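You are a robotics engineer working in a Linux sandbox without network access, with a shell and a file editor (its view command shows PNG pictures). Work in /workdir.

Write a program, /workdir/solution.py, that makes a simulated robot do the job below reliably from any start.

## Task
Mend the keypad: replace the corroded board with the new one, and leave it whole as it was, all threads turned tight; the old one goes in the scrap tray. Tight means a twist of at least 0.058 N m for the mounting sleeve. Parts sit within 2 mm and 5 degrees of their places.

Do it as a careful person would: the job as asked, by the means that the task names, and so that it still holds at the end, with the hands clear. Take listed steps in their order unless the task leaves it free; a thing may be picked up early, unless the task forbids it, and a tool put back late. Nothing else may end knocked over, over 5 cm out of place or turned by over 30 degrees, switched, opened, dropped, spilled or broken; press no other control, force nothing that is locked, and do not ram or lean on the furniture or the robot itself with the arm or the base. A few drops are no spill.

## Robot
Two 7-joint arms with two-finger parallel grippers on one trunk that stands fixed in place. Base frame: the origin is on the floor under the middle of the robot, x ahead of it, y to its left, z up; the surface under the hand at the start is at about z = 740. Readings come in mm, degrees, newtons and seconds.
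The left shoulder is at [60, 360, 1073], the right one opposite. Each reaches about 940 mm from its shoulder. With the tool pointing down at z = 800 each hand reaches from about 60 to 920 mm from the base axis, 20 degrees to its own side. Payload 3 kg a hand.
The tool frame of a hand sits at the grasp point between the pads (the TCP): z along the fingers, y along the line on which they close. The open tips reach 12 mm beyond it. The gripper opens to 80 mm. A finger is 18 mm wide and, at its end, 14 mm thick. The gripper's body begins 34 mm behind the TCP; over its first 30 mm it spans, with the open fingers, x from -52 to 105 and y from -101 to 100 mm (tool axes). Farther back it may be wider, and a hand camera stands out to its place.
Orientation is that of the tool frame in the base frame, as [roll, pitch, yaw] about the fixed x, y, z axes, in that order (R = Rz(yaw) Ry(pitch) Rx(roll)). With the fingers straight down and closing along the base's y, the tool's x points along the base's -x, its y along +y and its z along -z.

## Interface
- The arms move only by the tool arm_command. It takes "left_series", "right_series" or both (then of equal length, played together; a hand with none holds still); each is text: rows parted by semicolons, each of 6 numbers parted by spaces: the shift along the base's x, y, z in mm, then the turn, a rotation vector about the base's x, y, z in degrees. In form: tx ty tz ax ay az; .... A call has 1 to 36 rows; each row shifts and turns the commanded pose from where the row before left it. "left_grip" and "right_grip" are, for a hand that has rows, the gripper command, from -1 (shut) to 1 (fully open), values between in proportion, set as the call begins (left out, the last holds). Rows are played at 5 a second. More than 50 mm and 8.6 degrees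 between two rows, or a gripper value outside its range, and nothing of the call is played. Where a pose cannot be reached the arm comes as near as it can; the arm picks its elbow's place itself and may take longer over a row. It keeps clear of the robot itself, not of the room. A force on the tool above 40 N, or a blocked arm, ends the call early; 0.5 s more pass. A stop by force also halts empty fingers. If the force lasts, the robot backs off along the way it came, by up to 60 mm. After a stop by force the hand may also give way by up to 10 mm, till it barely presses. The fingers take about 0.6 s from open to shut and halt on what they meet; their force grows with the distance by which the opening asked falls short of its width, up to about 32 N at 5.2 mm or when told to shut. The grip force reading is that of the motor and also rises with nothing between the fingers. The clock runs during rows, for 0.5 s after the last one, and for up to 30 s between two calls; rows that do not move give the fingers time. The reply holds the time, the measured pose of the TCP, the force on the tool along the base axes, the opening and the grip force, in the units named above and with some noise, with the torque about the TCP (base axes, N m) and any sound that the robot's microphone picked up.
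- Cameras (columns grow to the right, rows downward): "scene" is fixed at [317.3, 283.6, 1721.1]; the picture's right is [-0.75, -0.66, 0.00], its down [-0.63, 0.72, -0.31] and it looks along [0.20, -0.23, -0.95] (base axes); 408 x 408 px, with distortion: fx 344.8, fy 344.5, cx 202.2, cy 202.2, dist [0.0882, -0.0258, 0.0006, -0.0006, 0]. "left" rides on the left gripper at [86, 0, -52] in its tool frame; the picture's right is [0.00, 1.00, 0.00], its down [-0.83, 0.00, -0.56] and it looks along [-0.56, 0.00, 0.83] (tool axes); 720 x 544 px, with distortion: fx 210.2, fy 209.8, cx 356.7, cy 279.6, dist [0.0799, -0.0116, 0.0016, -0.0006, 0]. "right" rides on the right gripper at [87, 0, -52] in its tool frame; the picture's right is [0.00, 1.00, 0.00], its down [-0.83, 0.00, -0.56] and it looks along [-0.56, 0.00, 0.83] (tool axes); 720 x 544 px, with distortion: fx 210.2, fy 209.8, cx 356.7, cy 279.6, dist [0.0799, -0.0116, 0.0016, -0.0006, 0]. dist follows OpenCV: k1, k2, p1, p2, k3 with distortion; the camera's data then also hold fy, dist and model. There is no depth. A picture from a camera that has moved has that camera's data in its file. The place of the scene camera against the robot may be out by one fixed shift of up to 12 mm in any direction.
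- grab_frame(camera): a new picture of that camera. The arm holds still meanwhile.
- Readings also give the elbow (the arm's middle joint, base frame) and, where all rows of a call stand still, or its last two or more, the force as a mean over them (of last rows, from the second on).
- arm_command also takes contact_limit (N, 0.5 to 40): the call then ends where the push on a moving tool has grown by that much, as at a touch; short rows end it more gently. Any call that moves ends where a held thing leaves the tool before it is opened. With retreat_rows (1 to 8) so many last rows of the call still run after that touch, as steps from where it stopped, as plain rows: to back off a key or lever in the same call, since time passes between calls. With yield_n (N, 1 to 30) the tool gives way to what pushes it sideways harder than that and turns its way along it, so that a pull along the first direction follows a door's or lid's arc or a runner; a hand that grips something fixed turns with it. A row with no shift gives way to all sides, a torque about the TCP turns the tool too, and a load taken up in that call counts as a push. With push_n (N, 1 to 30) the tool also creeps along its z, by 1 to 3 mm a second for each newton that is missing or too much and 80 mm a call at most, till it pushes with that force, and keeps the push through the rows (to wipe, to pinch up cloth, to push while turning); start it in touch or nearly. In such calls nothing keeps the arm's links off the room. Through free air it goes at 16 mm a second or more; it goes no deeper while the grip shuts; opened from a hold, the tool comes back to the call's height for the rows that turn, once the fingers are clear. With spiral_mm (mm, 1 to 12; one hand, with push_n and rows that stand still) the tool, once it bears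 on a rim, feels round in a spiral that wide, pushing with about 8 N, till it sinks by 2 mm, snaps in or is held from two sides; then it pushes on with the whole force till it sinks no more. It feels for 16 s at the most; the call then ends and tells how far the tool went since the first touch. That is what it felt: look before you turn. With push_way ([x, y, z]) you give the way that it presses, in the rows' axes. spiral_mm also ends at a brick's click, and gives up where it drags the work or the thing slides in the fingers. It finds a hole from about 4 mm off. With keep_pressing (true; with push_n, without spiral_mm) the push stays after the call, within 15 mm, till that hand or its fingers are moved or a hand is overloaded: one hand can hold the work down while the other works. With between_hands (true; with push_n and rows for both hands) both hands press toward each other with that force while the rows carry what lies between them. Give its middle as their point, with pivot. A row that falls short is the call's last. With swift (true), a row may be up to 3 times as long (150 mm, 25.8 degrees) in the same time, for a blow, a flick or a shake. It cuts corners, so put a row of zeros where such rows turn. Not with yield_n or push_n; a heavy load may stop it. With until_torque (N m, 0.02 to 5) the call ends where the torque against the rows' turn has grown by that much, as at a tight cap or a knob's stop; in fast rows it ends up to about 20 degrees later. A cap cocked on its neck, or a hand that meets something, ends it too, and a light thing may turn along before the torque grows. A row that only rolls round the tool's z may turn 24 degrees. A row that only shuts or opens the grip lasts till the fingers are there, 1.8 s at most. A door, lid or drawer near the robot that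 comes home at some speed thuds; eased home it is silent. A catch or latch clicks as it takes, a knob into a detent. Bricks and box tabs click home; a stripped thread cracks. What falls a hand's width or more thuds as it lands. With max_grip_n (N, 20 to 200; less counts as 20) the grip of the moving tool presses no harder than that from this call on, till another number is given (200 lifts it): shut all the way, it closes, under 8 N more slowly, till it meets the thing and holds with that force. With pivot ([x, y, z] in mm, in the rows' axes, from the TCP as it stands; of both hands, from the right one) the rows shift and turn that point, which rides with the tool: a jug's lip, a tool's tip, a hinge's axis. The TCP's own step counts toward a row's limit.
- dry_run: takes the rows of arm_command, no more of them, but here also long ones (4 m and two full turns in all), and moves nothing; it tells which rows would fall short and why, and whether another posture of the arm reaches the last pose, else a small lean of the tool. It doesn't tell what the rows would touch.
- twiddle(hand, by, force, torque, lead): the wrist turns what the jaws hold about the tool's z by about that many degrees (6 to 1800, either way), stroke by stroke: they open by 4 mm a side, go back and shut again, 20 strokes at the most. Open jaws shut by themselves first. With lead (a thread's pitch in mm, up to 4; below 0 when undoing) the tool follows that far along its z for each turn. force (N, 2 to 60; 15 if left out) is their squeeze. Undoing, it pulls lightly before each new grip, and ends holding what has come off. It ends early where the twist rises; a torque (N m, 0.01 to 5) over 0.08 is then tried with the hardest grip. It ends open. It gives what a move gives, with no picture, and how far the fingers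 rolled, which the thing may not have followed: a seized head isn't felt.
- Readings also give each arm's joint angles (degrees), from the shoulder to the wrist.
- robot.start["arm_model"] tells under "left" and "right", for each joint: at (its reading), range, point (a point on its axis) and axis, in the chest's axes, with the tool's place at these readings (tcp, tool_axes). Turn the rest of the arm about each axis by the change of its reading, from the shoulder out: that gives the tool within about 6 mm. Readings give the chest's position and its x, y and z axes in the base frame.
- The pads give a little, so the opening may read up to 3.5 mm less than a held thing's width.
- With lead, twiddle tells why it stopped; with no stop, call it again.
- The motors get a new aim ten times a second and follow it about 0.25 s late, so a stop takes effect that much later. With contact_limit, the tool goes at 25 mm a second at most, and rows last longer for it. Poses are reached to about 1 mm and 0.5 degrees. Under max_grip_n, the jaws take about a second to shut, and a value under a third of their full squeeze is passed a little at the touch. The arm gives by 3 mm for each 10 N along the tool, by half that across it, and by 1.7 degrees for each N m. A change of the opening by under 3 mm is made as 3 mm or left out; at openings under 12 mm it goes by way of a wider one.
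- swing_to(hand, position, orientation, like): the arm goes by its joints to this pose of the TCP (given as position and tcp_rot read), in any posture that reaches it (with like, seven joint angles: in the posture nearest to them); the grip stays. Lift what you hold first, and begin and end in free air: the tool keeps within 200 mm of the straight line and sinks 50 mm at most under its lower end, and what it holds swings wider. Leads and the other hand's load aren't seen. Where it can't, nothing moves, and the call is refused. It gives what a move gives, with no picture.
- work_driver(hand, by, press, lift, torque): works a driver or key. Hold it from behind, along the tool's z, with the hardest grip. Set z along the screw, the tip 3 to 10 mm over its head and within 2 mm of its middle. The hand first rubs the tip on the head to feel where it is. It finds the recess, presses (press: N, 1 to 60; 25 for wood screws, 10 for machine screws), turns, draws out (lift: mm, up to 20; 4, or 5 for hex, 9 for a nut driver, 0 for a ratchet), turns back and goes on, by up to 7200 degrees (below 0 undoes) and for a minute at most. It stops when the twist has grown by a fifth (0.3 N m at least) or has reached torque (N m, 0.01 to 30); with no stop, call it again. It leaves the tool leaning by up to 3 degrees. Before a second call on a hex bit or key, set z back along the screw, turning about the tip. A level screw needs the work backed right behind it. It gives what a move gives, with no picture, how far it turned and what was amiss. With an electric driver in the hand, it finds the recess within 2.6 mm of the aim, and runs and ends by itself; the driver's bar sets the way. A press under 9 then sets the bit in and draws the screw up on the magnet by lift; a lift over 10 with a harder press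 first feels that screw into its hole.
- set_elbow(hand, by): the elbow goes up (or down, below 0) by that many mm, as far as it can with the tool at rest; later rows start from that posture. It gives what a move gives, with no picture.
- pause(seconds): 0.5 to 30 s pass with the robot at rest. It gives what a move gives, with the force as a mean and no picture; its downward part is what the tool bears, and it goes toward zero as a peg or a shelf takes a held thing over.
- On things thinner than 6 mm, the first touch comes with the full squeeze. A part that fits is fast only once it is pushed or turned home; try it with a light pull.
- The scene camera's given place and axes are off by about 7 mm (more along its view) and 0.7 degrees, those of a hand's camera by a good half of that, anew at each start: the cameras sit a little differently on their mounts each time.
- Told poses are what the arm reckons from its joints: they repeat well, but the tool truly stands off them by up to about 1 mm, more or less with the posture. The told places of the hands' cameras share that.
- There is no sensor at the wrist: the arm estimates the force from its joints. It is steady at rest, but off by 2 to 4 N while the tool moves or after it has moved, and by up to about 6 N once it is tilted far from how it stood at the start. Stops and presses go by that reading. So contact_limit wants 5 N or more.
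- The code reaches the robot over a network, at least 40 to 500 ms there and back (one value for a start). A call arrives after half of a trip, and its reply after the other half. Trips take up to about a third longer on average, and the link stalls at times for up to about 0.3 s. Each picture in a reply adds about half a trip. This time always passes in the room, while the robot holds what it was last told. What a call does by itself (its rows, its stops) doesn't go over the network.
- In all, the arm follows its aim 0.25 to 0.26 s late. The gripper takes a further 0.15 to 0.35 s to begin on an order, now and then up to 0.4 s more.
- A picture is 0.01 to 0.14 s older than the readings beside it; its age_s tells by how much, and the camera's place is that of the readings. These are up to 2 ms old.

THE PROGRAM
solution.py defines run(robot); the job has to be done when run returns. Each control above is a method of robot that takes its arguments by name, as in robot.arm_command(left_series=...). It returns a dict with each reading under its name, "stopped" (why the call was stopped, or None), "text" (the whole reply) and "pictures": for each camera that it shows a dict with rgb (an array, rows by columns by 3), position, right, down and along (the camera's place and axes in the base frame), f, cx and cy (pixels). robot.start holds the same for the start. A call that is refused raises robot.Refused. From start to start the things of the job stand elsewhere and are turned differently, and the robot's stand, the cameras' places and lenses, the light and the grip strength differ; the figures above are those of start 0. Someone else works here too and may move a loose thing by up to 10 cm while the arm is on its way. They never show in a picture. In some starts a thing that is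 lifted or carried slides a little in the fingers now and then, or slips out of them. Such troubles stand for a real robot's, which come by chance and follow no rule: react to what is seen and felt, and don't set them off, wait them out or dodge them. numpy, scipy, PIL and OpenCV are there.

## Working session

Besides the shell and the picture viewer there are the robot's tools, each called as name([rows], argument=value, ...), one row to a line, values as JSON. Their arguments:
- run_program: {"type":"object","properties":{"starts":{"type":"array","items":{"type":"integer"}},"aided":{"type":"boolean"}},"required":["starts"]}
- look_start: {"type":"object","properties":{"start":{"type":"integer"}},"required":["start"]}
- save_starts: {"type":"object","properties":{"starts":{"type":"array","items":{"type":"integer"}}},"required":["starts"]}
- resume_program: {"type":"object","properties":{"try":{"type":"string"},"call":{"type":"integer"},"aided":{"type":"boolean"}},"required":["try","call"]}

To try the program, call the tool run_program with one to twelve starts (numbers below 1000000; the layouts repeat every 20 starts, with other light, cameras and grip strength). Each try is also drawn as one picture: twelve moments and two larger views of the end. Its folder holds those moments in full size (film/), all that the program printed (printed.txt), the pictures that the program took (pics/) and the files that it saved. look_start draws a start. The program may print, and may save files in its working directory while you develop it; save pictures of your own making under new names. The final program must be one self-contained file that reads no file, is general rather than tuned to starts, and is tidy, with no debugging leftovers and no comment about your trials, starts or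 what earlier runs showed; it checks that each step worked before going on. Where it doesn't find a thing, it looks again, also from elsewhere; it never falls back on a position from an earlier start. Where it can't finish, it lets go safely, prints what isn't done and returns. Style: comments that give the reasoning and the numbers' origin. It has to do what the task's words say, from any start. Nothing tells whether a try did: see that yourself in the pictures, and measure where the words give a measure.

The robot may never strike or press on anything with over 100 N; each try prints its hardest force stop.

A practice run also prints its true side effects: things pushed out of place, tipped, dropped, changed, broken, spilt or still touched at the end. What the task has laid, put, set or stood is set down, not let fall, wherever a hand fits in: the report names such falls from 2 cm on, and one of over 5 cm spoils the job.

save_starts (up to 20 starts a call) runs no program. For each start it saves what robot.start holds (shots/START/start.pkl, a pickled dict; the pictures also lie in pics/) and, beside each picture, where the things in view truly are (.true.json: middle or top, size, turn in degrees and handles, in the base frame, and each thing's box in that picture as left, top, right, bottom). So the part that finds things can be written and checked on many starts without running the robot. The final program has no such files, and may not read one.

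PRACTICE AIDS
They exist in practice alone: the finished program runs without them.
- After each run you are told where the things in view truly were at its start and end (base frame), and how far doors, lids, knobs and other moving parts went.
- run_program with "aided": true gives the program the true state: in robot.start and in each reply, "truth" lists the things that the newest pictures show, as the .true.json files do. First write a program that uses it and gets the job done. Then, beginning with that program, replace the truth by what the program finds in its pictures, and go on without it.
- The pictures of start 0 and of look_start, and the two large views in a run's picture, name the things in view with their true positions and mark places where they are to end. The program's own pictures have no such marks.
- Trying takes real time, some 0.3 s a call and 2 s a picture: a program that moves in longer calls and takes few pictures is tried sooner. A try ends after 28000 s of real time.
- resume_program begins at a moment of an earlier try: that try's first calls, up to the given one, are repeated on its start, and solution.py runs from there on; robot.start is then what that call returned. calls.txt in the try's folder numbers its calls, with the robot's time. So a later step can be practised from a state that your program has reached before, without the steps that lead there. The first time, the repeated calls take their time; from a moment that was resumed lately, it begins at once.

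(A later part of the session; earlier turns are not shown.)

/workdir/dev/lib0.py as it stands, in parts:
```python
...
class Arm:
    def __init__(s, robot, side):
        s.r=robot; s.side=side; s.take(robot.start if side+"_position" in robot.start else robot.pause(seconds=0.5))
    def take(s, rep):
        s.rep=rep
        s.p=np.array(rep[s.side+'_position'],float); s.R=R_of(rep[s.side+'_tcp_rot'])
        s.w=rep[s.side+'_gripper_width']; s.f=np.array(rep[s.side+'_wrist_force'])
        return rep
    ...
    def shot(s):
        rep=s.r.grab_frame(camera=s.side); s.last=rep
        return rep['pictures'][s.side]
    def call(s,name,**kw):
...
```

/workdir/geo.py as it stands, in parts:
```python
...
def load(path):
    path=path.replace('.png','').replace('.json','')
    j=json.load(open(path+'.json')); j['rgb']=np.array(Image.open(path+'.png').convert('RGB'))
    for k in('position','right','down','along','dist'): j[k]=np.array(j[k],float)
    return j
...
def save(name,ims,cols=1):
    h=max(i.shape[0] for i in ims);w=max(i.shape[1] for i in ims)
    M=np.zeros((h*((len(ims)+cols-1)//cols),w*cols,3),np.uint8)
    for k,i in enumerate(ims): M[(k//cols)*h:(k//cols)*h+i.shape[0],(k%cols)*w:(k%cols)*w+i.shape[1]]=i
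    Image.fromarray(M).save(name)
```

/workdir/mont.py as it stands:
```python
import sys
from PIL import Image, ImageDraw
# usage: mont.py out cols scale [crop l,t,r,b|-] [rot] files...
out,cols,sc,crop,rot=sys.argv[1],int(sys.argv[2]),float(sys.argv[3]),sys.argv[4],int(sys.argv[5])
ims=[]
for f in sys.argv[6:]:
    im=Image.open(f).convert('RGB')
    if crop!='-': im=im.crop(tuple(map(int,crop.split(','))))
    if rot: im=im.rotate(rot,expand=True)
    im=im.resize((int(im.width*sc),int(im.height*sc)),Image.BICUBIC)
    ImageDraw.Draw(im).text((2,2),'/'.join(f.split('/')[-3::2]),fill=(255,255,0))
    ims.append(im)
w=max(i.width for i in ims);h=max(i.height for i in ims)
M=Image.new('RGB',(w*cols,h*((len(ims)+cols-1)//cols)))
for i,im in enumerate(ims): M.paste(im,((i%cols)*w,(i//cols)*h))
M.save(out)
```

View /workdir/pics/a.png

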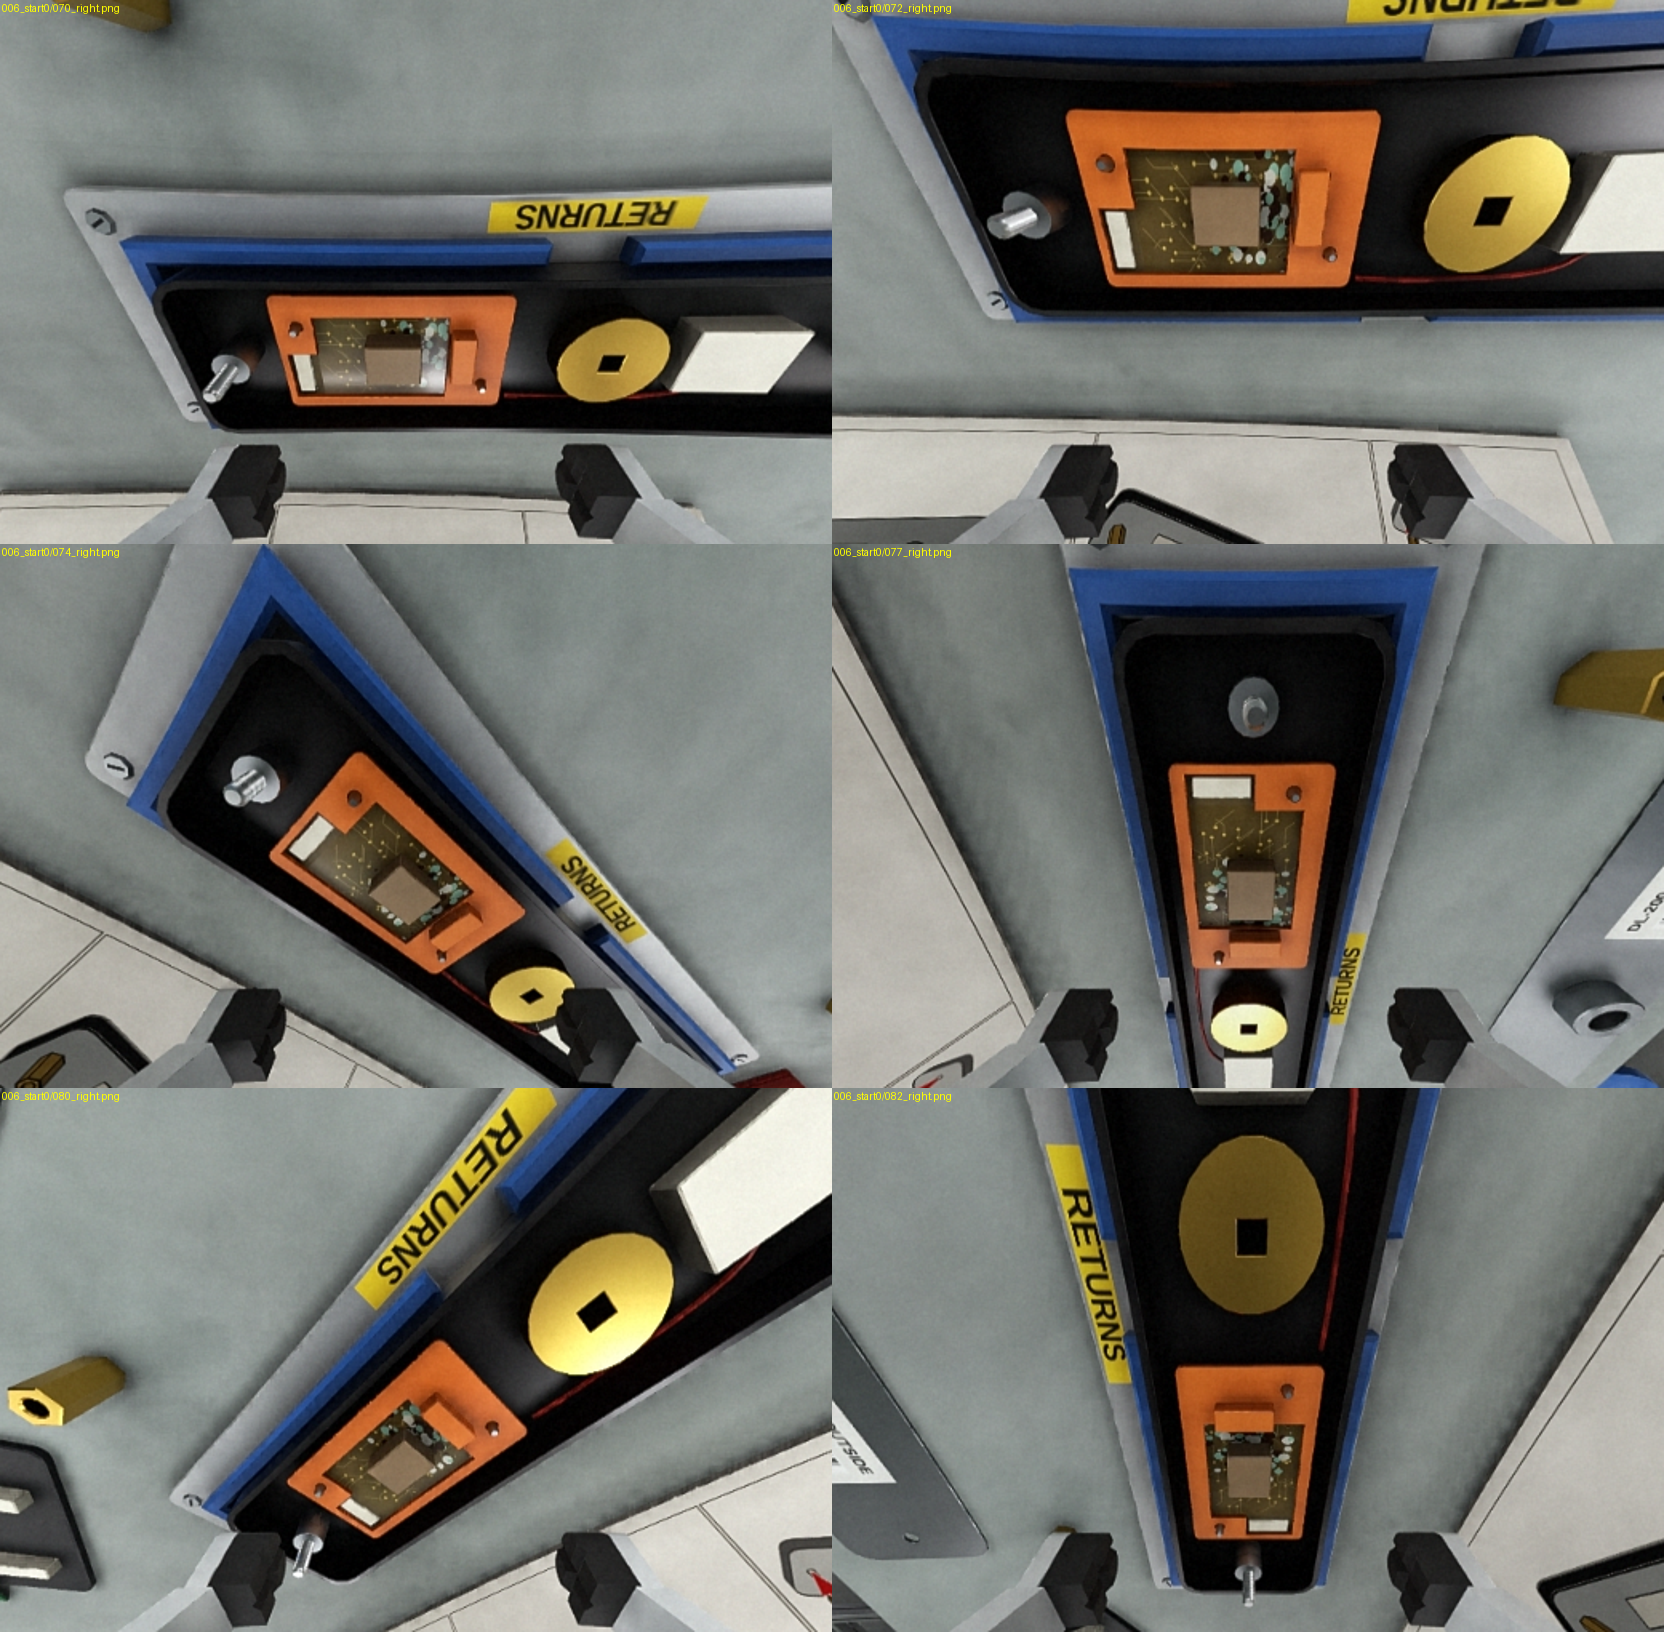

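View /workdir/pics/b.png

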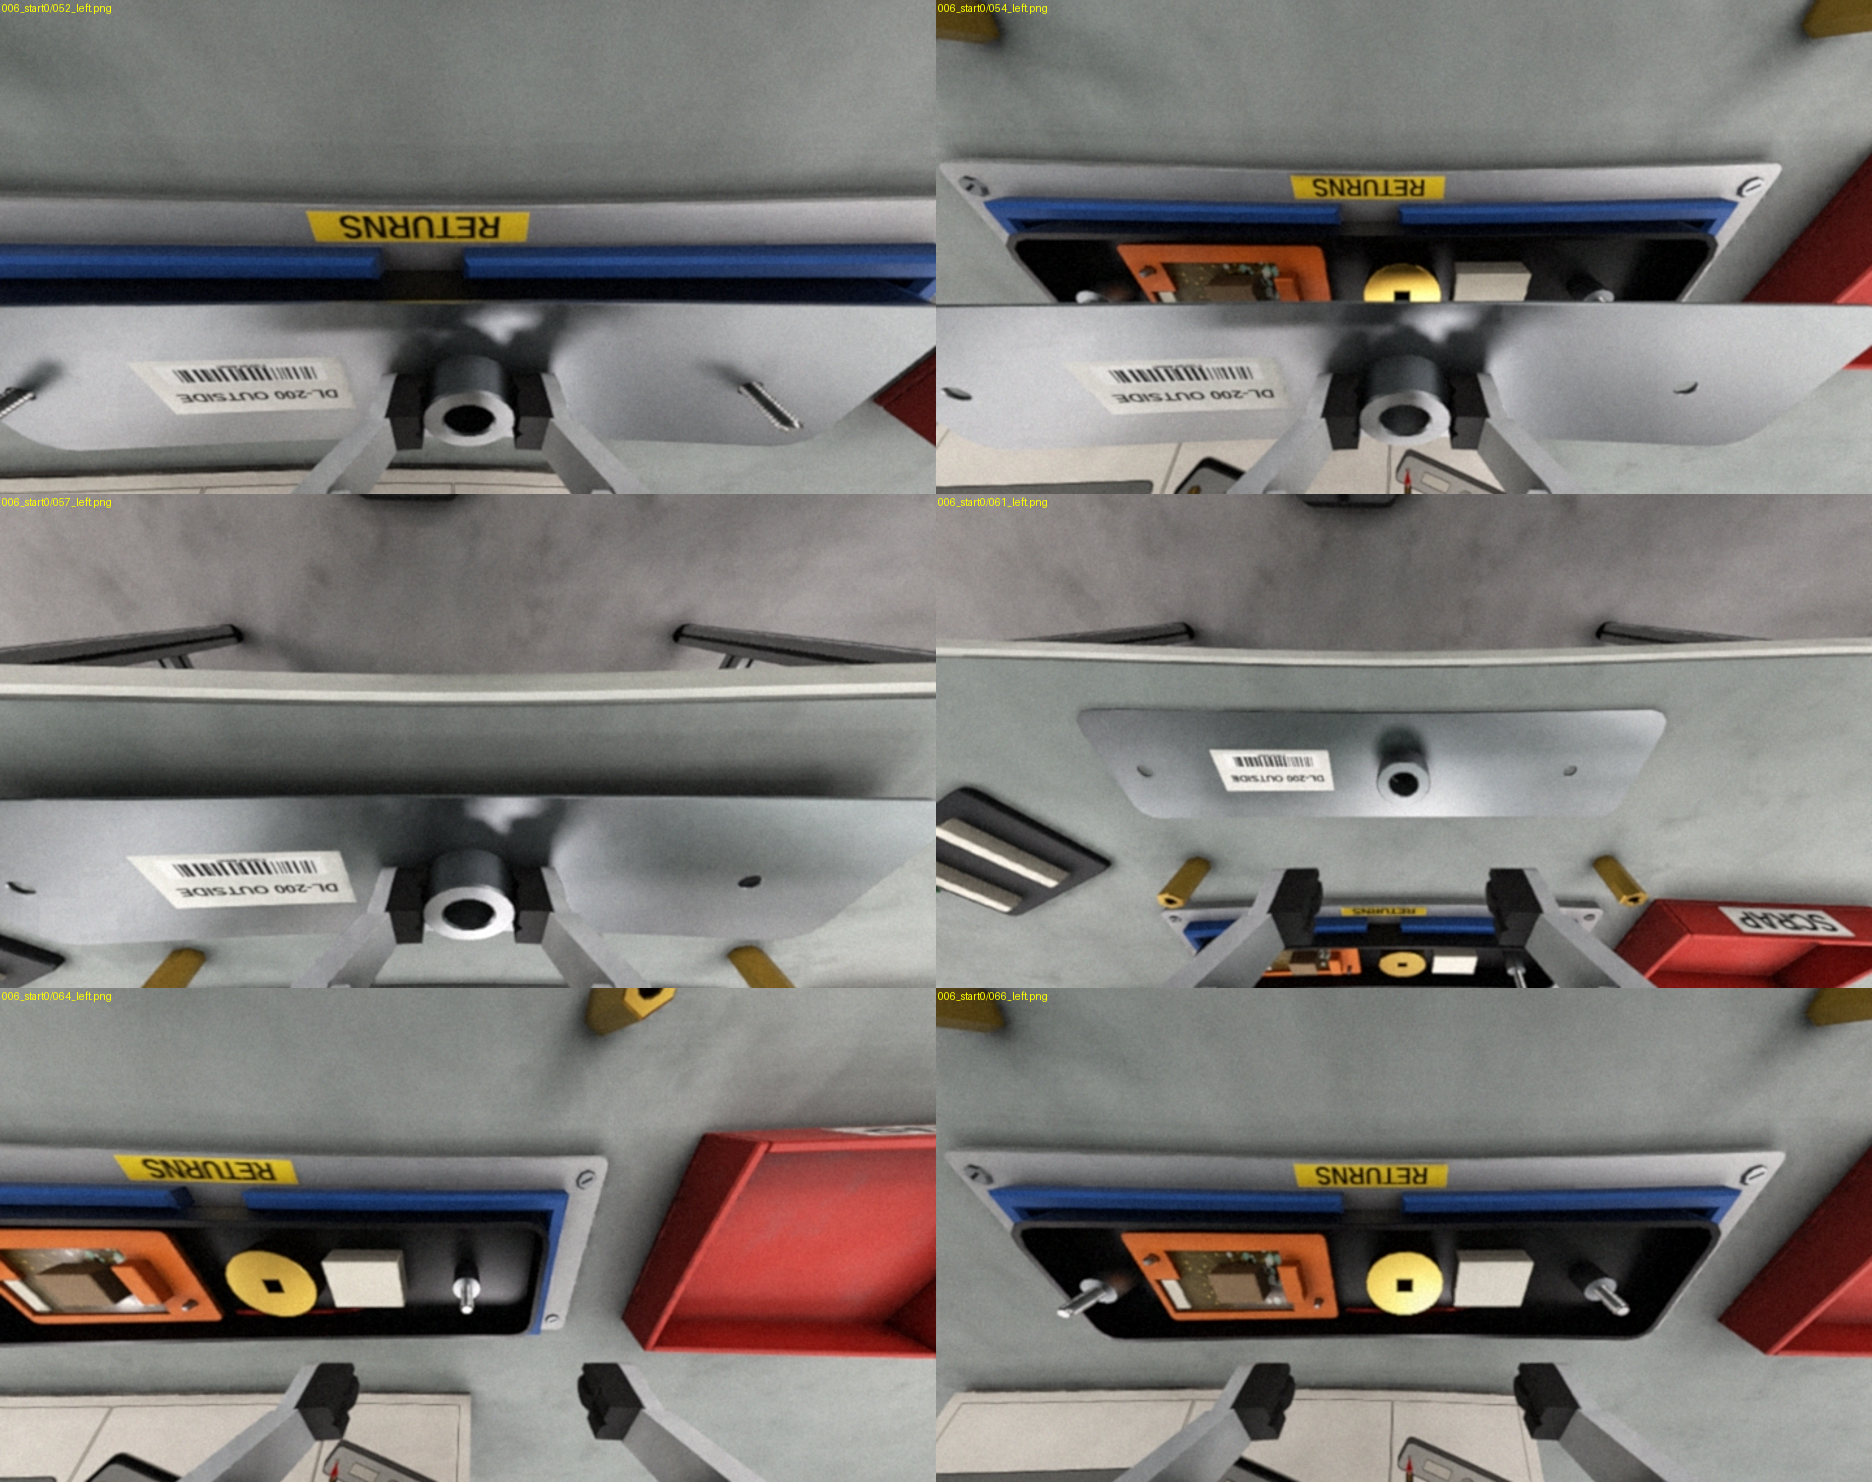

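```bash
cd /workdir; P=runs/006_start0/pics; python3 mont.py pics/a.png 1 5 220,110,470,260 0 $P/072_right.png;  python3 mont.py pics/b.png 1 5 220,230,470,380 0 $P/070_right.png; python3 -c "
from PIL import Image
a=Image.open('pics/a.png');b=Image.open('pics/b.png');M=Image.new('RGB',(a.width,a.height*2));M.paste(a,(0,0));M.paste(b,(0,a.height));M.save('pics/a.png')"
```

```text
(no output)
```

View /workdir/pics/a.png

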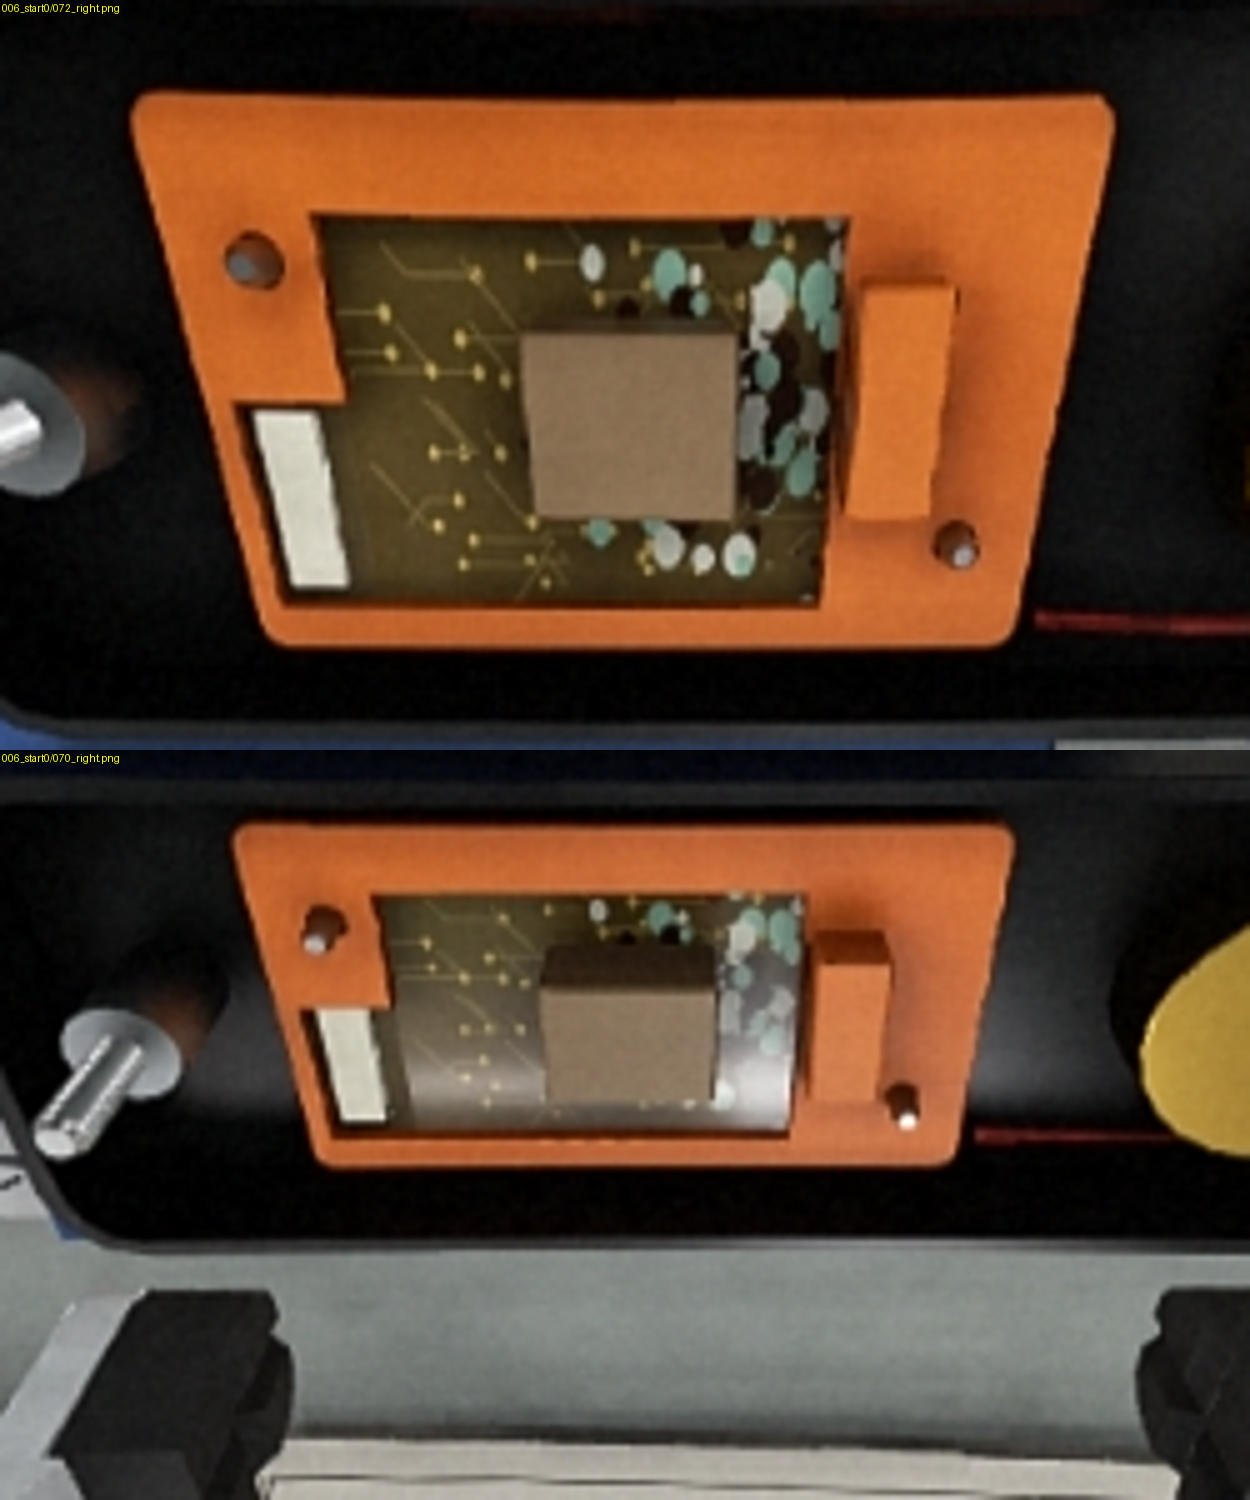

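```bash
cd /workdir; mkdir -p src; cat > src/10_geometry.py <<'E'
import numpy as np
import cv2
from scipy.spatial.transform import Rotation


# ---------------------------------------------------------------- geometry
# Poses are 4 x 4 matrices, lengths are mm and angles degrees.

def pose(p=(0, 0, 0), yaw=0.0, turn=None):
    """The pose at p, turned by yaw about z or else by a rotation vector."""
    T = np.eye(4)
    vector = (0, 0, yaw) if turn is None else turn
    T[:3, :3] = Rotation.from_rotvec(vector, degrees=True).as_matrix()
    T[:3, 3] = p
    return T


inv = np.linalg.inv


def apply(T, points):
    return np.asarray(points, float) @ T[:3, :3].T + T[:3, 3]


def turn_between(A, B):
    """The rotation vector, in base axes, that takes pose A's axes to B's."""
    return Rotation.from_matrix(B[:3, :3] @ A[:3, :3].T).as_rotvec(degrees=True)


def nudged(T, step):
    """T shifted by step[:3] and turned about its own origin by step[3:]."""
    out = pose(T[:3, 3] + step[:3], turn=step[3:])
    out[:3, :3] = out[:3, :3] @ T[:3, :3]
    return out


def yaw_of(T):
    """Read from the y axis, which parts and the downward tool have in common."""
    return float(np.degrees(np.arctan2(-T[0, 1], T[1, 1])))


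def tilt_of(T):
    return float(np.degrees(np.arccos(np.clip(T[2, 2], -1, 1))))


def wrap(angle, period=360.0):
    return (angle + period / 2) % period - period / 2


def unit(v):
    v = np.asarray(v, float)
    return v / np.maximum(np.linalg.norm(v, axis=-1, keepdims=True), 1e-9)


def rect(x0, x1, y0, y1):
    """Outlines run anticlockwise, seen from above."""
    return np.array([(x0, y0), (x1, y0), (x1, y1), (x0, y1)], float)


def ring(x, y, radius, sides=16):
    a = np.arange(sides) * 2 * np.pi / sides
    return np.c_[x + radius * np.cos(a), y + radius * np.sin(a)]


def rounded(half_x, half_y, radius):
    points = []
    for k, (sx, sy) in enumerate(((1, 1), (-1, 1), (-1, -1), (1, -1))):
        a = np.radians(90 * k + np.linspace(0, 90, 5))
        points += list(np.c_[sx * (half_x - radius) + radius * np.cos(a),
                             sy * (half_y - radius) + radius * np.sin(a)])
    return np.array(points)
E
cat > src/20_vision.py <<'E'


# ---------------------------------------------------------------- seeing
# Things are placed by laying their known edges onto the edges of a picture.

# What tells an edge's inner side from its outer one, as weights of R, G, B.
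LIGHT = np.array([1, 1, 1]) / 3
DARK = -LIGHT
GREEN = np.array([-0.7, 1.0, -0.3])
ORANGE = np.array([0.6, -0.1, -0.5])
YELLOW = np.array([0.4, 0.3, -0.7])
BLUE = np.array([-0.7, -0.3, 1.0])
RED = np.array([0.8, -0.5, -0.3])
EITHER = np.zeros(3)    # any change of colour will do


class Shape:
    """Edges to look for, and convex solids that may hide them."""

    def __init__(self):
        self.points, self.along, self.colour = (np.zeros((0, 3)) for _ in range(3))
        self.solids = []
        self.posts = []

    def line(self, a, b, colour, step=1.5, margin=0.7):
        """An edge with the given colour on its left, going from a to b."""
        a, b = np.asarray(a, float), np.asarray(b, float)
        length = np.linalg.norm(b - a)
        margin = min(margin, length / 2)
        count = max(1, int((length - 2 * margin) / step) + 1)
        at = np.linspace(margin, length - margin, count) if count > 1 else [length / 2]
        self.points = np.vstack([self.points, a + np.outer(at, unit(b - a))])
        self.along = np.vstack([self.along, np.tile(unit(b - a), (count, 1))])
        self.colour = np.vstack([self.colour, np.tile(colour, (count, 1))])
        return self

    def outline(self, corners, z, colour, step=1.5):
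        for a, b in zip(corners, np.roll(corners, -1, axis=0)):
            self.line((*a, z), (*b, z), colour, step)
        return self

    def solid(self, corners, z0, z1):
        """A prism, kept as the planes that bound it."""
        side = np.roll(corners, -1, axis=0) - corners
        out = unit(np.c_[side[:, 1], -side[:, 0], np.zeros(len(side))])
        normals = np.vstack([out, (0, 0, 1), (0, 0, -1)])
        offsets = np.r_[(out[:, :2] * corners).sum(axis=1), z1, -z0]
        self.solids.append((normals, offsets))
        return self

    def post(self, x, y, radius, z0, z1, colour):
        """A round post: where its flanks show depends on the viewpoint."""
        self.posts.append((np.array([x, y, 0.0]), radius, z0, z1, colour))
        return self

    def edges(self, eye):
        flanks = Shape()
        for middle, radius, z0, z1, colour in self.posts:
            ahead = unit((middle - eye) * (1, 1, 0))
            right = radius * np.array([ahead[1], -ahead[0], 0])
            low, high = np.array([0, 0, z0]), np.array([0, 0, z1])
            flanks.line(middle + right + low, middle + right + high, colour, 1.0)
            flanks.line(middle - right + high, middle - right + low, colour, 1.0)
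        return (np.vstack([self.points, flanks.points]), np.vstack([self.along, flanks.along]),
                np.vstack([self.colour, flanks.colour]))

    def hides(self, points, eye, grow=-0.15):
        """Which points lie behind a solid. Solids are shrunk a little by
        default, lest they hide their own edges."""
        hidden = np.zeros(len(points), bool)
        for normals, offsets in self.solids:
            room = offsets + grow - points @ normals.T
            rate = (eye - points) @ normals.T
            at = room / np.where(np.abs(rate) < 1e-9, 1e-9, rate)
            enter = np.where(rate < -1e-9, at, 0).max(axis=1)
            leave = np.where(rate >= -1e-9, at, 1).min(axis=1)
            hidden |= enter < leave
        return hidden


class Eye:
    """A hand's camera: its place on the tool as told, and as it really is."""

    def __init__(self, told):
        self.told = told
        self.mount = told.copy()


def told_pose(picture):
    T = pose(picture["position"])
    axes = np.c_[picture["right"], picture["down"], picture["along"]]
    T[:3, :3] = Rotation.from_matrix(axes).as_matrix()
    return T


class View:
    """One picture, with the pose of the tool that carried the camera."""

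    def __init__(self, picture, eye, opening):
        self.eye, self.opening = eye, opening
        self.tool = told_pose(picture) @ inv(eye.told)
        self.K = np.array([[picture["f"], 0, picture["cx"]],
                           [0, picture.get("fy", picture["f"]), picture["cy"]], [0, 0, 1]])
        self.dist = np.array(picture.get("dist", np.zeros(5)), float)
        # Most of what is seen is the grey bench: making that a neutral 128
        # takes out exposure and colour cast.
        rgb = np.asarray(picture["rgb"], np.float32)
        few = rgb[:int(0.65 * len(rgb)):4, ::4].reshape(-1, 3)
        grey = few[(np.ptp(few, axis=1) < 0.3 * few.max(axis=1)) & (few.max(axis=1) > 50)]
        gain = 128 / np.median(grey, axis=0) if len(grey) > 200 else np.ones(3)
        self.image = cv2.GaussianBlur(rgb * gain.astype(np.float32), (0, 0), 0.6)

    @property
    def camera(self):
        return self.tool @ self.eye.mount

    def pixels(self, q):
        """Pixels of points in the camera's frame; NaN outside its field."""
        z = np.where(q[..., 2] > 1, q[..., 2], np.nan)
        x, y = q[..., 0] / z, q[..., 1] / z
        k1, k2, p1, p2, k3 = self.dist
        r = x * x + y * y
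        r = np.where(r < 3.5, r, np.nan)    # farther out the lens model folds back
        g = 1 + r * (k1 + r * (k2 + r * k3))
        return np.stack([self.K[0, 0] * (x * g + 2 * p1 * x * y + p2 * (r + 2 * x * x)) + self.K[0, 2],
                         self.K[1, 1] * (y * g + p1 * (r + 2 * y * y) + 2 * p2 * x * y) + self.K[1, 2]], -1)

    def project(self, points):
        return self.pixels(apply(inv(self.camera), points))

    def rays(self, pixels):
        flat = cv2.undistortPointsIter(np.asarray(pixels, float).reshape(-1, 1, 2), self.K, self.dist,
                                       None, None, (cv2.TERM_CRITERIA_COUNT, 30, 0)).reshape(-1, 2)
        return unit(np.c_[flat, np.ones(len(flat))] @ self.camera[:3, :3].T)

    def on_level(self, pixels, z):
        """Where the rays of these pixels meet the height z."""
        rays, eye = self.rays(pixels), self.camera[:3, 3]
        return eye + rays * ((z - eye[2]) / np.minimum(rays[:, 2], -1e-3))[:, None]

    def sample(self, pixels):
        at = np.nan_to_num(pixels, nan=-10).astype(np.float32)
        return cv2.remap(self.image, at[..., 0], at[..., 1], cv2.INTER_LINEAR,
                         borderMode=cv2.BORDER_REPLICATE)

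    def inside(self, pixels, margin=4):
        rows, columns = self.image.shape[:2]
        u, v = pixels[..., 0], pixels[..., 1]
        return (u > margin) & (v > margin) & (u < columns - margin) & (v < rows - margin)

    def behind_hand(self, points):
        return hand_solids(self.opening).hides(apply(inv(self.tool), points), self.eye.mount[:3, 3], 1.0)


class Match:
    """A shape's visible edge points and how far the picture's edges lie off them."""

    def __init__(self, view, shape, T, reach, screens=(), own=False):
        self.view = view
        eye = view.camera[:3, 3]
        local_eye = apply(inv(T), eye)
        points, along, colour = shape.edges(local_eye)
        placed = apply(T, points)
        pixel = view.project(placed)
        keep = view.inside(pixel) & ~shape.hides(points, local_eye)
        if not own:
            keep &= ~view.behind_hand(placed)
        for other, at in screens:
            keep &= ~other.hides(apply(inv(at), placed), apply(inv(at), eye), 0.3)
        self.points, self.pixel, colour = points[keep], pixel[keep], colour[keep]
        self.count = len(self.points)
        self.normal, self.off, self.weight = np.zeros((0, 2)), np.zeros(0), np.zeros(0)
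        if not self.count:
            return
        tangent = unit(view.project(apply(T, self.points + 0.1 * along[keep])) - self.pixel)
        self.normal = np.nan_to_num(np.c_[-tangent[:, 1], tangent[:, 0]])
        # Colour profiles across the edge, in half pixels, three side by side.
        steps = np.arange(-reach - 1, reach + 1.01, 0.5)
        across = self.pixel[:, None] + steps[:, None] * self.normal[:, None]
        profile = sum(view.sample(across + side * tangent[:, None]) for side in (-1, 0, 1)) / 3
        fall = profile[:, :-2] - profile[:, 2:]
        steps = steps[1:-1]
        strength = np.where(colour.any(axis=1)[:, None], np.einsum("nkc,nc->nk", fall, colour),
                            0.7 * np.linalg.norm(fall, axis=2) / np.sqrt(3))
        # The clearest step wins, with a leaning to the nearest.
        middle = strength[:, 1:-1]
        peak = (middle >= strength[:, :-2]) & (middle > strength[:, 2:])
        worth = np.where(peak, np.sqrt(np.maximum(middle, 0)) * np.exp(-(steps[1:-1] / reach) ** 2), 0)
        k, n = worth.argmax(axis=1) + 1, np.arange(self.count)
        a, b, c = strength[n, k - 1], strength[n, k], strength[n, k + 1]
        self.off = steps[k] + 0.25 * np.clip((c - a) / np.maximum(2 * b - a - c, 1e-6), -1, 1)
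        # Grain makes steps of up to about 2 grey levels.
        self.weight = np.clip((b - 2) / 5, 0, 1) * (worth.max(axis=1) > 0)

    def hits(self, within=0.8):
        return float((np.minimum(1, 2 * self.weight) * (np.abs(self.off) < within)).sum())


def adjust(terms, stiffness, reaches):
    """Least squares over a few numbers x. terms(x) lists (view, shape, pose,
    mount of the camera, options of Match); stiffness ties x to zero. Edges
    are sought anew at each reach, and those far off the rest are dropped."""
    x = np.zeros(len(stiffness))
    prior = np.diag(np.square(stiffness))
    for reach in reaches:
        now = terms(x)
        matches = []
        for view, shape, T, mount, options in now:
            view.eye.mount = mount
            matches.append(Match(view, shape, T, reach, **options))

        def shifts(listed):
            return np.nan_to_num(np.concatenate([
                ((view.pixels(apply(inv(view.tool @ mount) @ T, m.points)) - m.pixel) * m.normal).sum(axis=1)
                for (view, _, T, mount, _), m in zip(listed, matches)]))

        off = np.concatenate([m.off for m in matches])
        weight = np.concatenate([m.weight for m in matches])
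        J = np.stack([shifts(terms(x + d)) / 0.01 for d in 0.01 * np.eye(len(x))], axis=1)
        step = np.zeros(len(x))
        for width in (1.0, 0.7, 0.5, 0.4):
            w = weight / (1 + ((off - J @ step) / (0.6 * width * reach)) ** 2) ** 2
            step = np.linalg.solve(J.T @ (w[:, None] * J) + prior, J.T @ (w * off) - prior @ x)
        x = x + step
    return x
E
cat > src/30_tmp.py <<'E'
def hand_solids(opening):
    s=Shape()
    for k in (1,-1):
        a,b=sorted((k*opening/2,k*(opening/2+15)))
        s.solid(rect(-9,9,a,b),-12,12)
        a,b=sorted((k*(opening/2+3),k*(opening/2+27)))
        s.solid(rect(-11,11,a,b),-40,-10)
    s.solid(rect(-25,25,-105,105),-100,-34)
    return s
E
cat > dv.py <<'E'
import glob, json, pickle, os
_src=''.join(open(f).read() for f in sorted(glob.glob('/workdir/src/*.py')))
exec(compile(_src,'solution_src','exec'))
from PIL import Image
from geo import load, save
np.set_printoptions(precision=2,suppress=True,linewidth=160)
def tool_of(rep,side):
    T=pose(rep[side+'_position']); T[:3,:3]=Rotation.from_euler('xyz',rep[side+'_tcp_rot'],degrees=True).as_matrix(); return T
def eyes_of(s):
    d=pickle.load(open(f'/workdir/shots/{s}/start.pkl','rb'))
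    return {h:Eye(inv(tool_of(d,h))@told_pose(d['pictures'][h])) for h in('left','right')}
def draw(view,items,z=4,pad=15,box=None,reach=2):
    ms=[Match(view,it[0],it[1],reach,**(it[2] if len(it)>2 else {})) for it in items]
    if box is None:
        P=np.vstack([m.pixel for m in ms]) if sum(m.count for m in ms) else np.array([[0,0],[700,500]])
        box=(max(0,int(P[:,0].min())-pad),max(0,int(P[:,1].min())-pad),min(720,int(P[:,0].max())+pad),min(544,int(P[:,1].max())+pad))
    l,t,r,b=box
    im=cv2.resize(np.clip(view.image[t:b,l:r],0,255).astype(np.uint8),None,fx=z,fy=z,interpolation=cv2.INTER_CUBIC)
    for m in ms:
        for p,o,w in zip(m.pixel,m.off,m.weight):
            q=((p-(l,t)+0.5)*z-0.5)
            cv2.circle(im,(int(round(q[0])),int(round(q[1]))),1,(0,255,255) if abs(o)<0.8 and w>0.3 else (255,0,255),-1)
    return im
def ortho(view,T,x0,x1,y0,y1,z,s=6,grid=10):
    xs=np.arange(x1,x0,-1/s); ys=np.arange(y1,y0,-1/s)
    X,Y=np.meshgrid(xs,ys,indexing='ij'); P=apply(T,np.stack([X,Y,np.full(X.shape,z)],-1))
    im=np.clip(view.sample(view.project(P)),0,255).astype(np.uint8)
    for x in np.arange(np.ceil(x0/grid)*grid,x1,grid):
        r=int(round((x1-x)*s)); cv2.putText(im,'%d'%x,(2,r+4),0,0.4,(255,255,0),1)
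        for y in np.arange(np.ceil(y0/grid)*grid,y1,grid): cv2.circle(im,(int(round((y1-y)*s)),r),1,(0,255,255),-1)
    for y in np.arange(np.ceil(y0/grid)*grid,y1,grid):
        k=int(round((y1-y)*s)); cv2.putText(im,'%d'%y,(k-10,12),0,0.4,(255,255,0),1)
    return im
E
cat > t1.py <<'E'
from dv import *
E0=eyes_of(0); e=E0['right']; print(e.told)
V=[View(load(f'runs/002_start0/pics/{k:03d}_right'),e,80) for k in (8,21,23,25,29,31,33)]
sl=Shape().outline(ring(0,0,8.08,6),30,YELLOW,1).outline(ring(0,0,3.4,12),30,DARK,1)
sl=Shape().outline(ring(0,0,3.4,12),30,DARK,1)
boss=Shape().outline(ring(0,0,8.5),784,DARK)
plate=Shape().outline(rounded(36,150,12),769.5,EITHER,3)
m0=e.told.copy()
best=None
for dx in (-6,-3,0,3,6):
 for dz in (-3,0,3):
  def terms(x):
    M=nudged(m0,x[:6]+[dx,0,dz,0,0,0]); o=[]
    for v in V:
        o+=[(v,sl,pose((645,212,769)),M,{}),(v,sl,pose((645,-32,769)),M,{}),(v,boss,pose((645,115,0)),M,{}),(v,plate,pose((645,100,0)),M,{})]
    return o
  x=adjust(terms,[.1]*6,(10,8,6,4,3,2,2,1.5))
  h=sum(Match(v,s,T,2).hits() for v,s,T,M,o in terms(x))
  if best is None or h>best[0]: best=(h,x+[dx,0,dz,0,0,0]); print(dx,dz,h,best[1])
e.mount=nudged(m0,best[1]); pickle.dump(e.mount,open('dev/m0r.pkl','wb'))
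V2=[View(load(f'runs/006_start0/pics/{k:03d}_right'),e,80) for k in (70,72,77,82)]
save('pics/a.png',[ortho(v,pose((645,31,740)),-40,40,-75,70,19,6) for v in V2]+[ortho(v,pose((645,31,740)),-40,40,-75,70,27.5,6) for v in V2[:2]],2)
E
python3 t1.py
```

```text
[[ -0.    -0.83  -0.56  85.89]
 [  1.     0.    -0.    -0.6 ]
 [  0.    -0.56   0.83 -50.85]
 [  0.     0.     0.     1.  ]]
-6 -3 1103.259919687731 [-5.59 -2.37 -1.59 -0.16 -0.18  0.07]
3 0 1110.5932221460052 [-5.5  -2.16 -1.63 -0.11 -0.2   0.13]
```

View /workdir/pics/a.png

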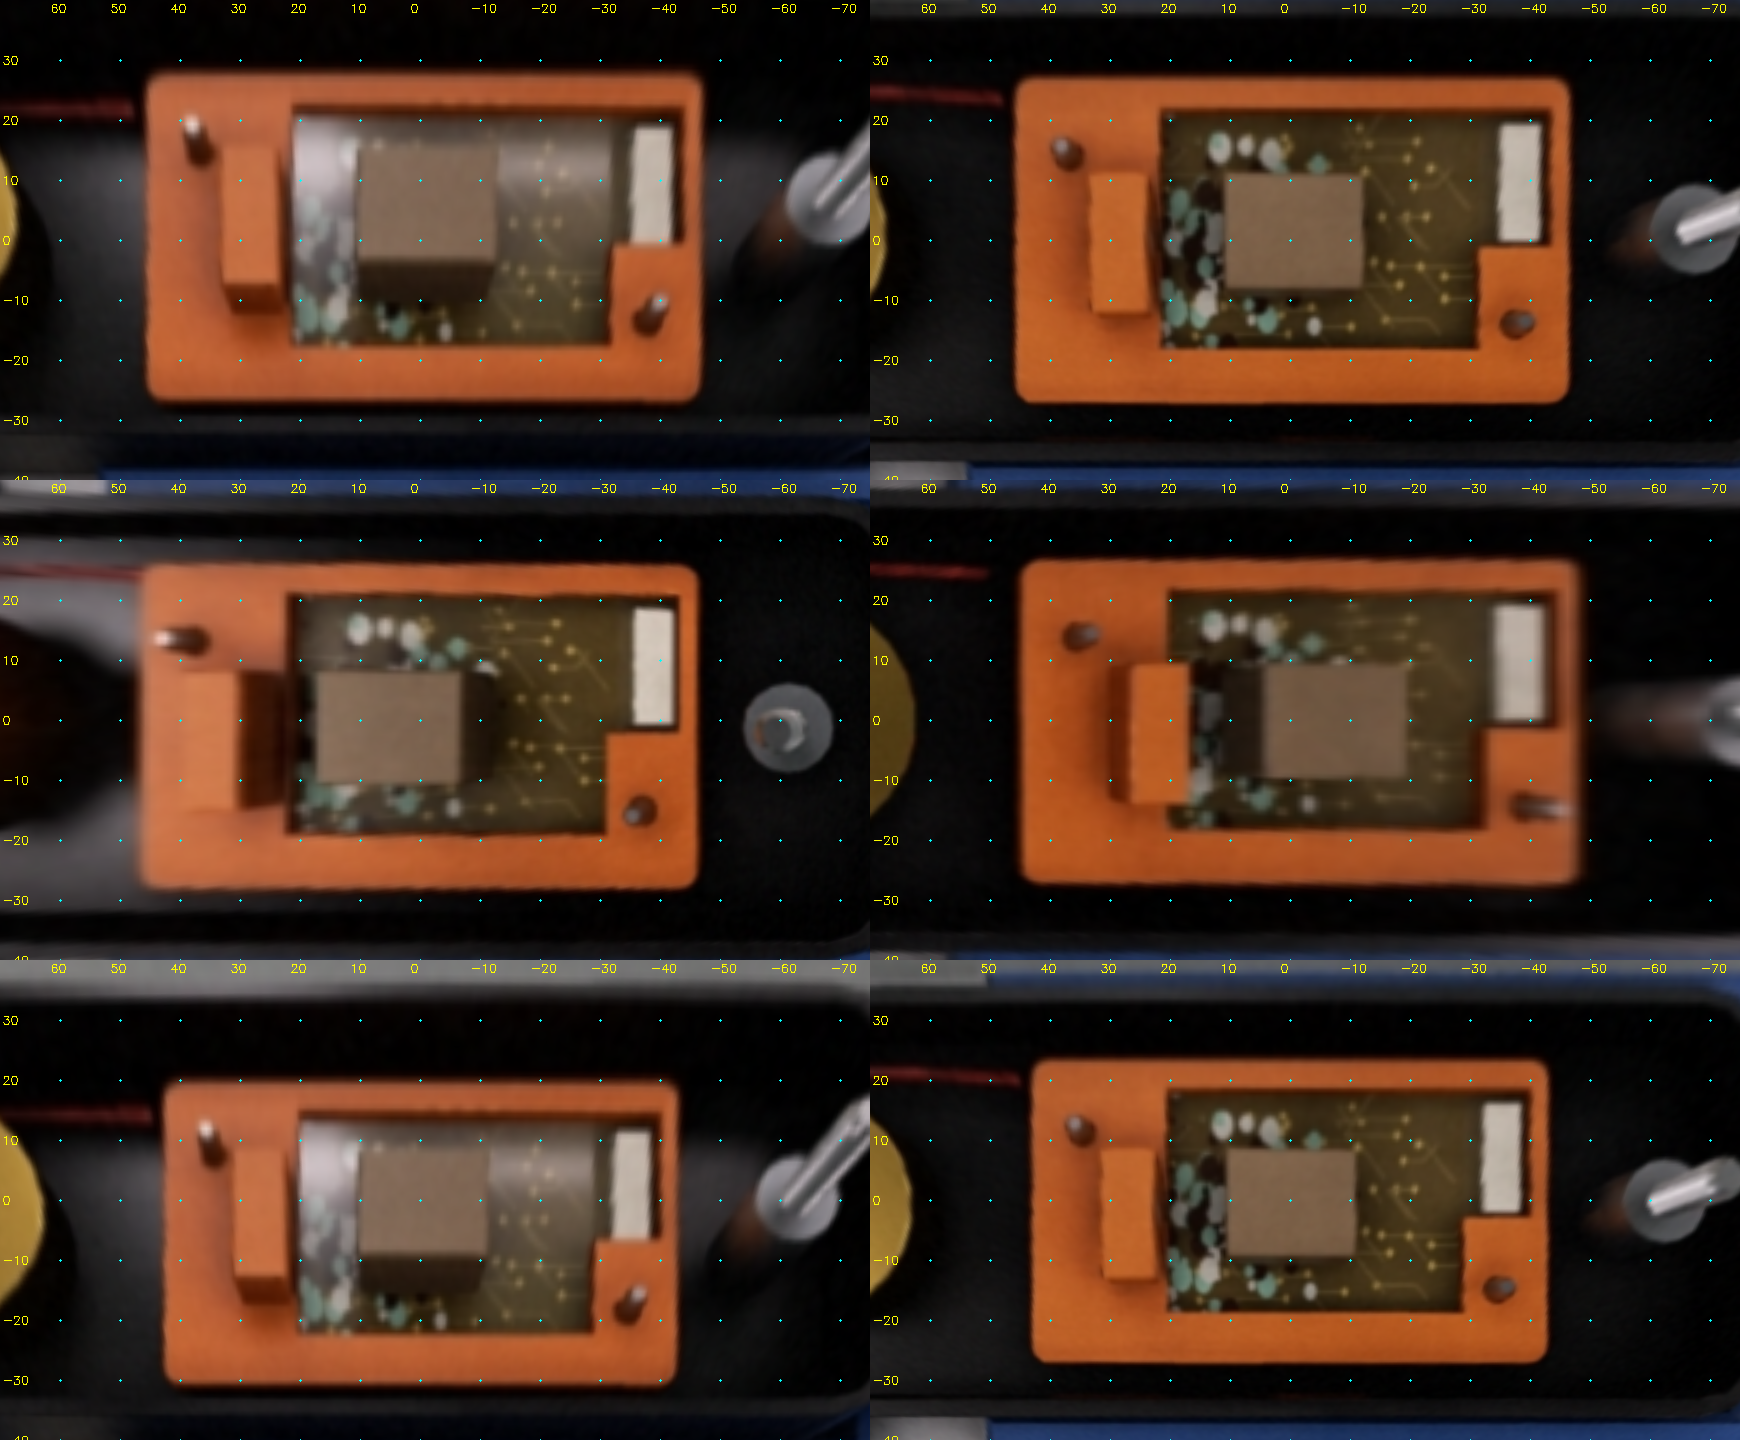

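```bash
cd /workdir; cat > t2.py <<'E'
from dv import *
e=eyes_of(0)['right']; e.mount=pickle.load(open('dev/m0r.pkl','rb'))
L=lambda r,k,w=80: View(load(f'runs/{r}_start0/pics/{k:03d}_right'),e,w)
# leaflet face frame: x up the face, y left
T=pose((857,2,740),-3)@pose((-96.5,0,0),turn=(0,-70,0))
save('pics/a.png',[ortho(L('002',k),T,-30,310,-240,240,0,1.8,20) for k in (5,15,10,8)],2)
v=L('002',21); v2=L('006',72); P=pose((645,100,740))
save('pics/b.png',[ortho(v,P,-75,45,-180,180,4,5),ortho(v,P,-60,45,-180,180,18,5),ortho(v,P,-45,45,-180,180,29.5,5)],1)
E
python3 t2.py
```

```text
(no output)
```

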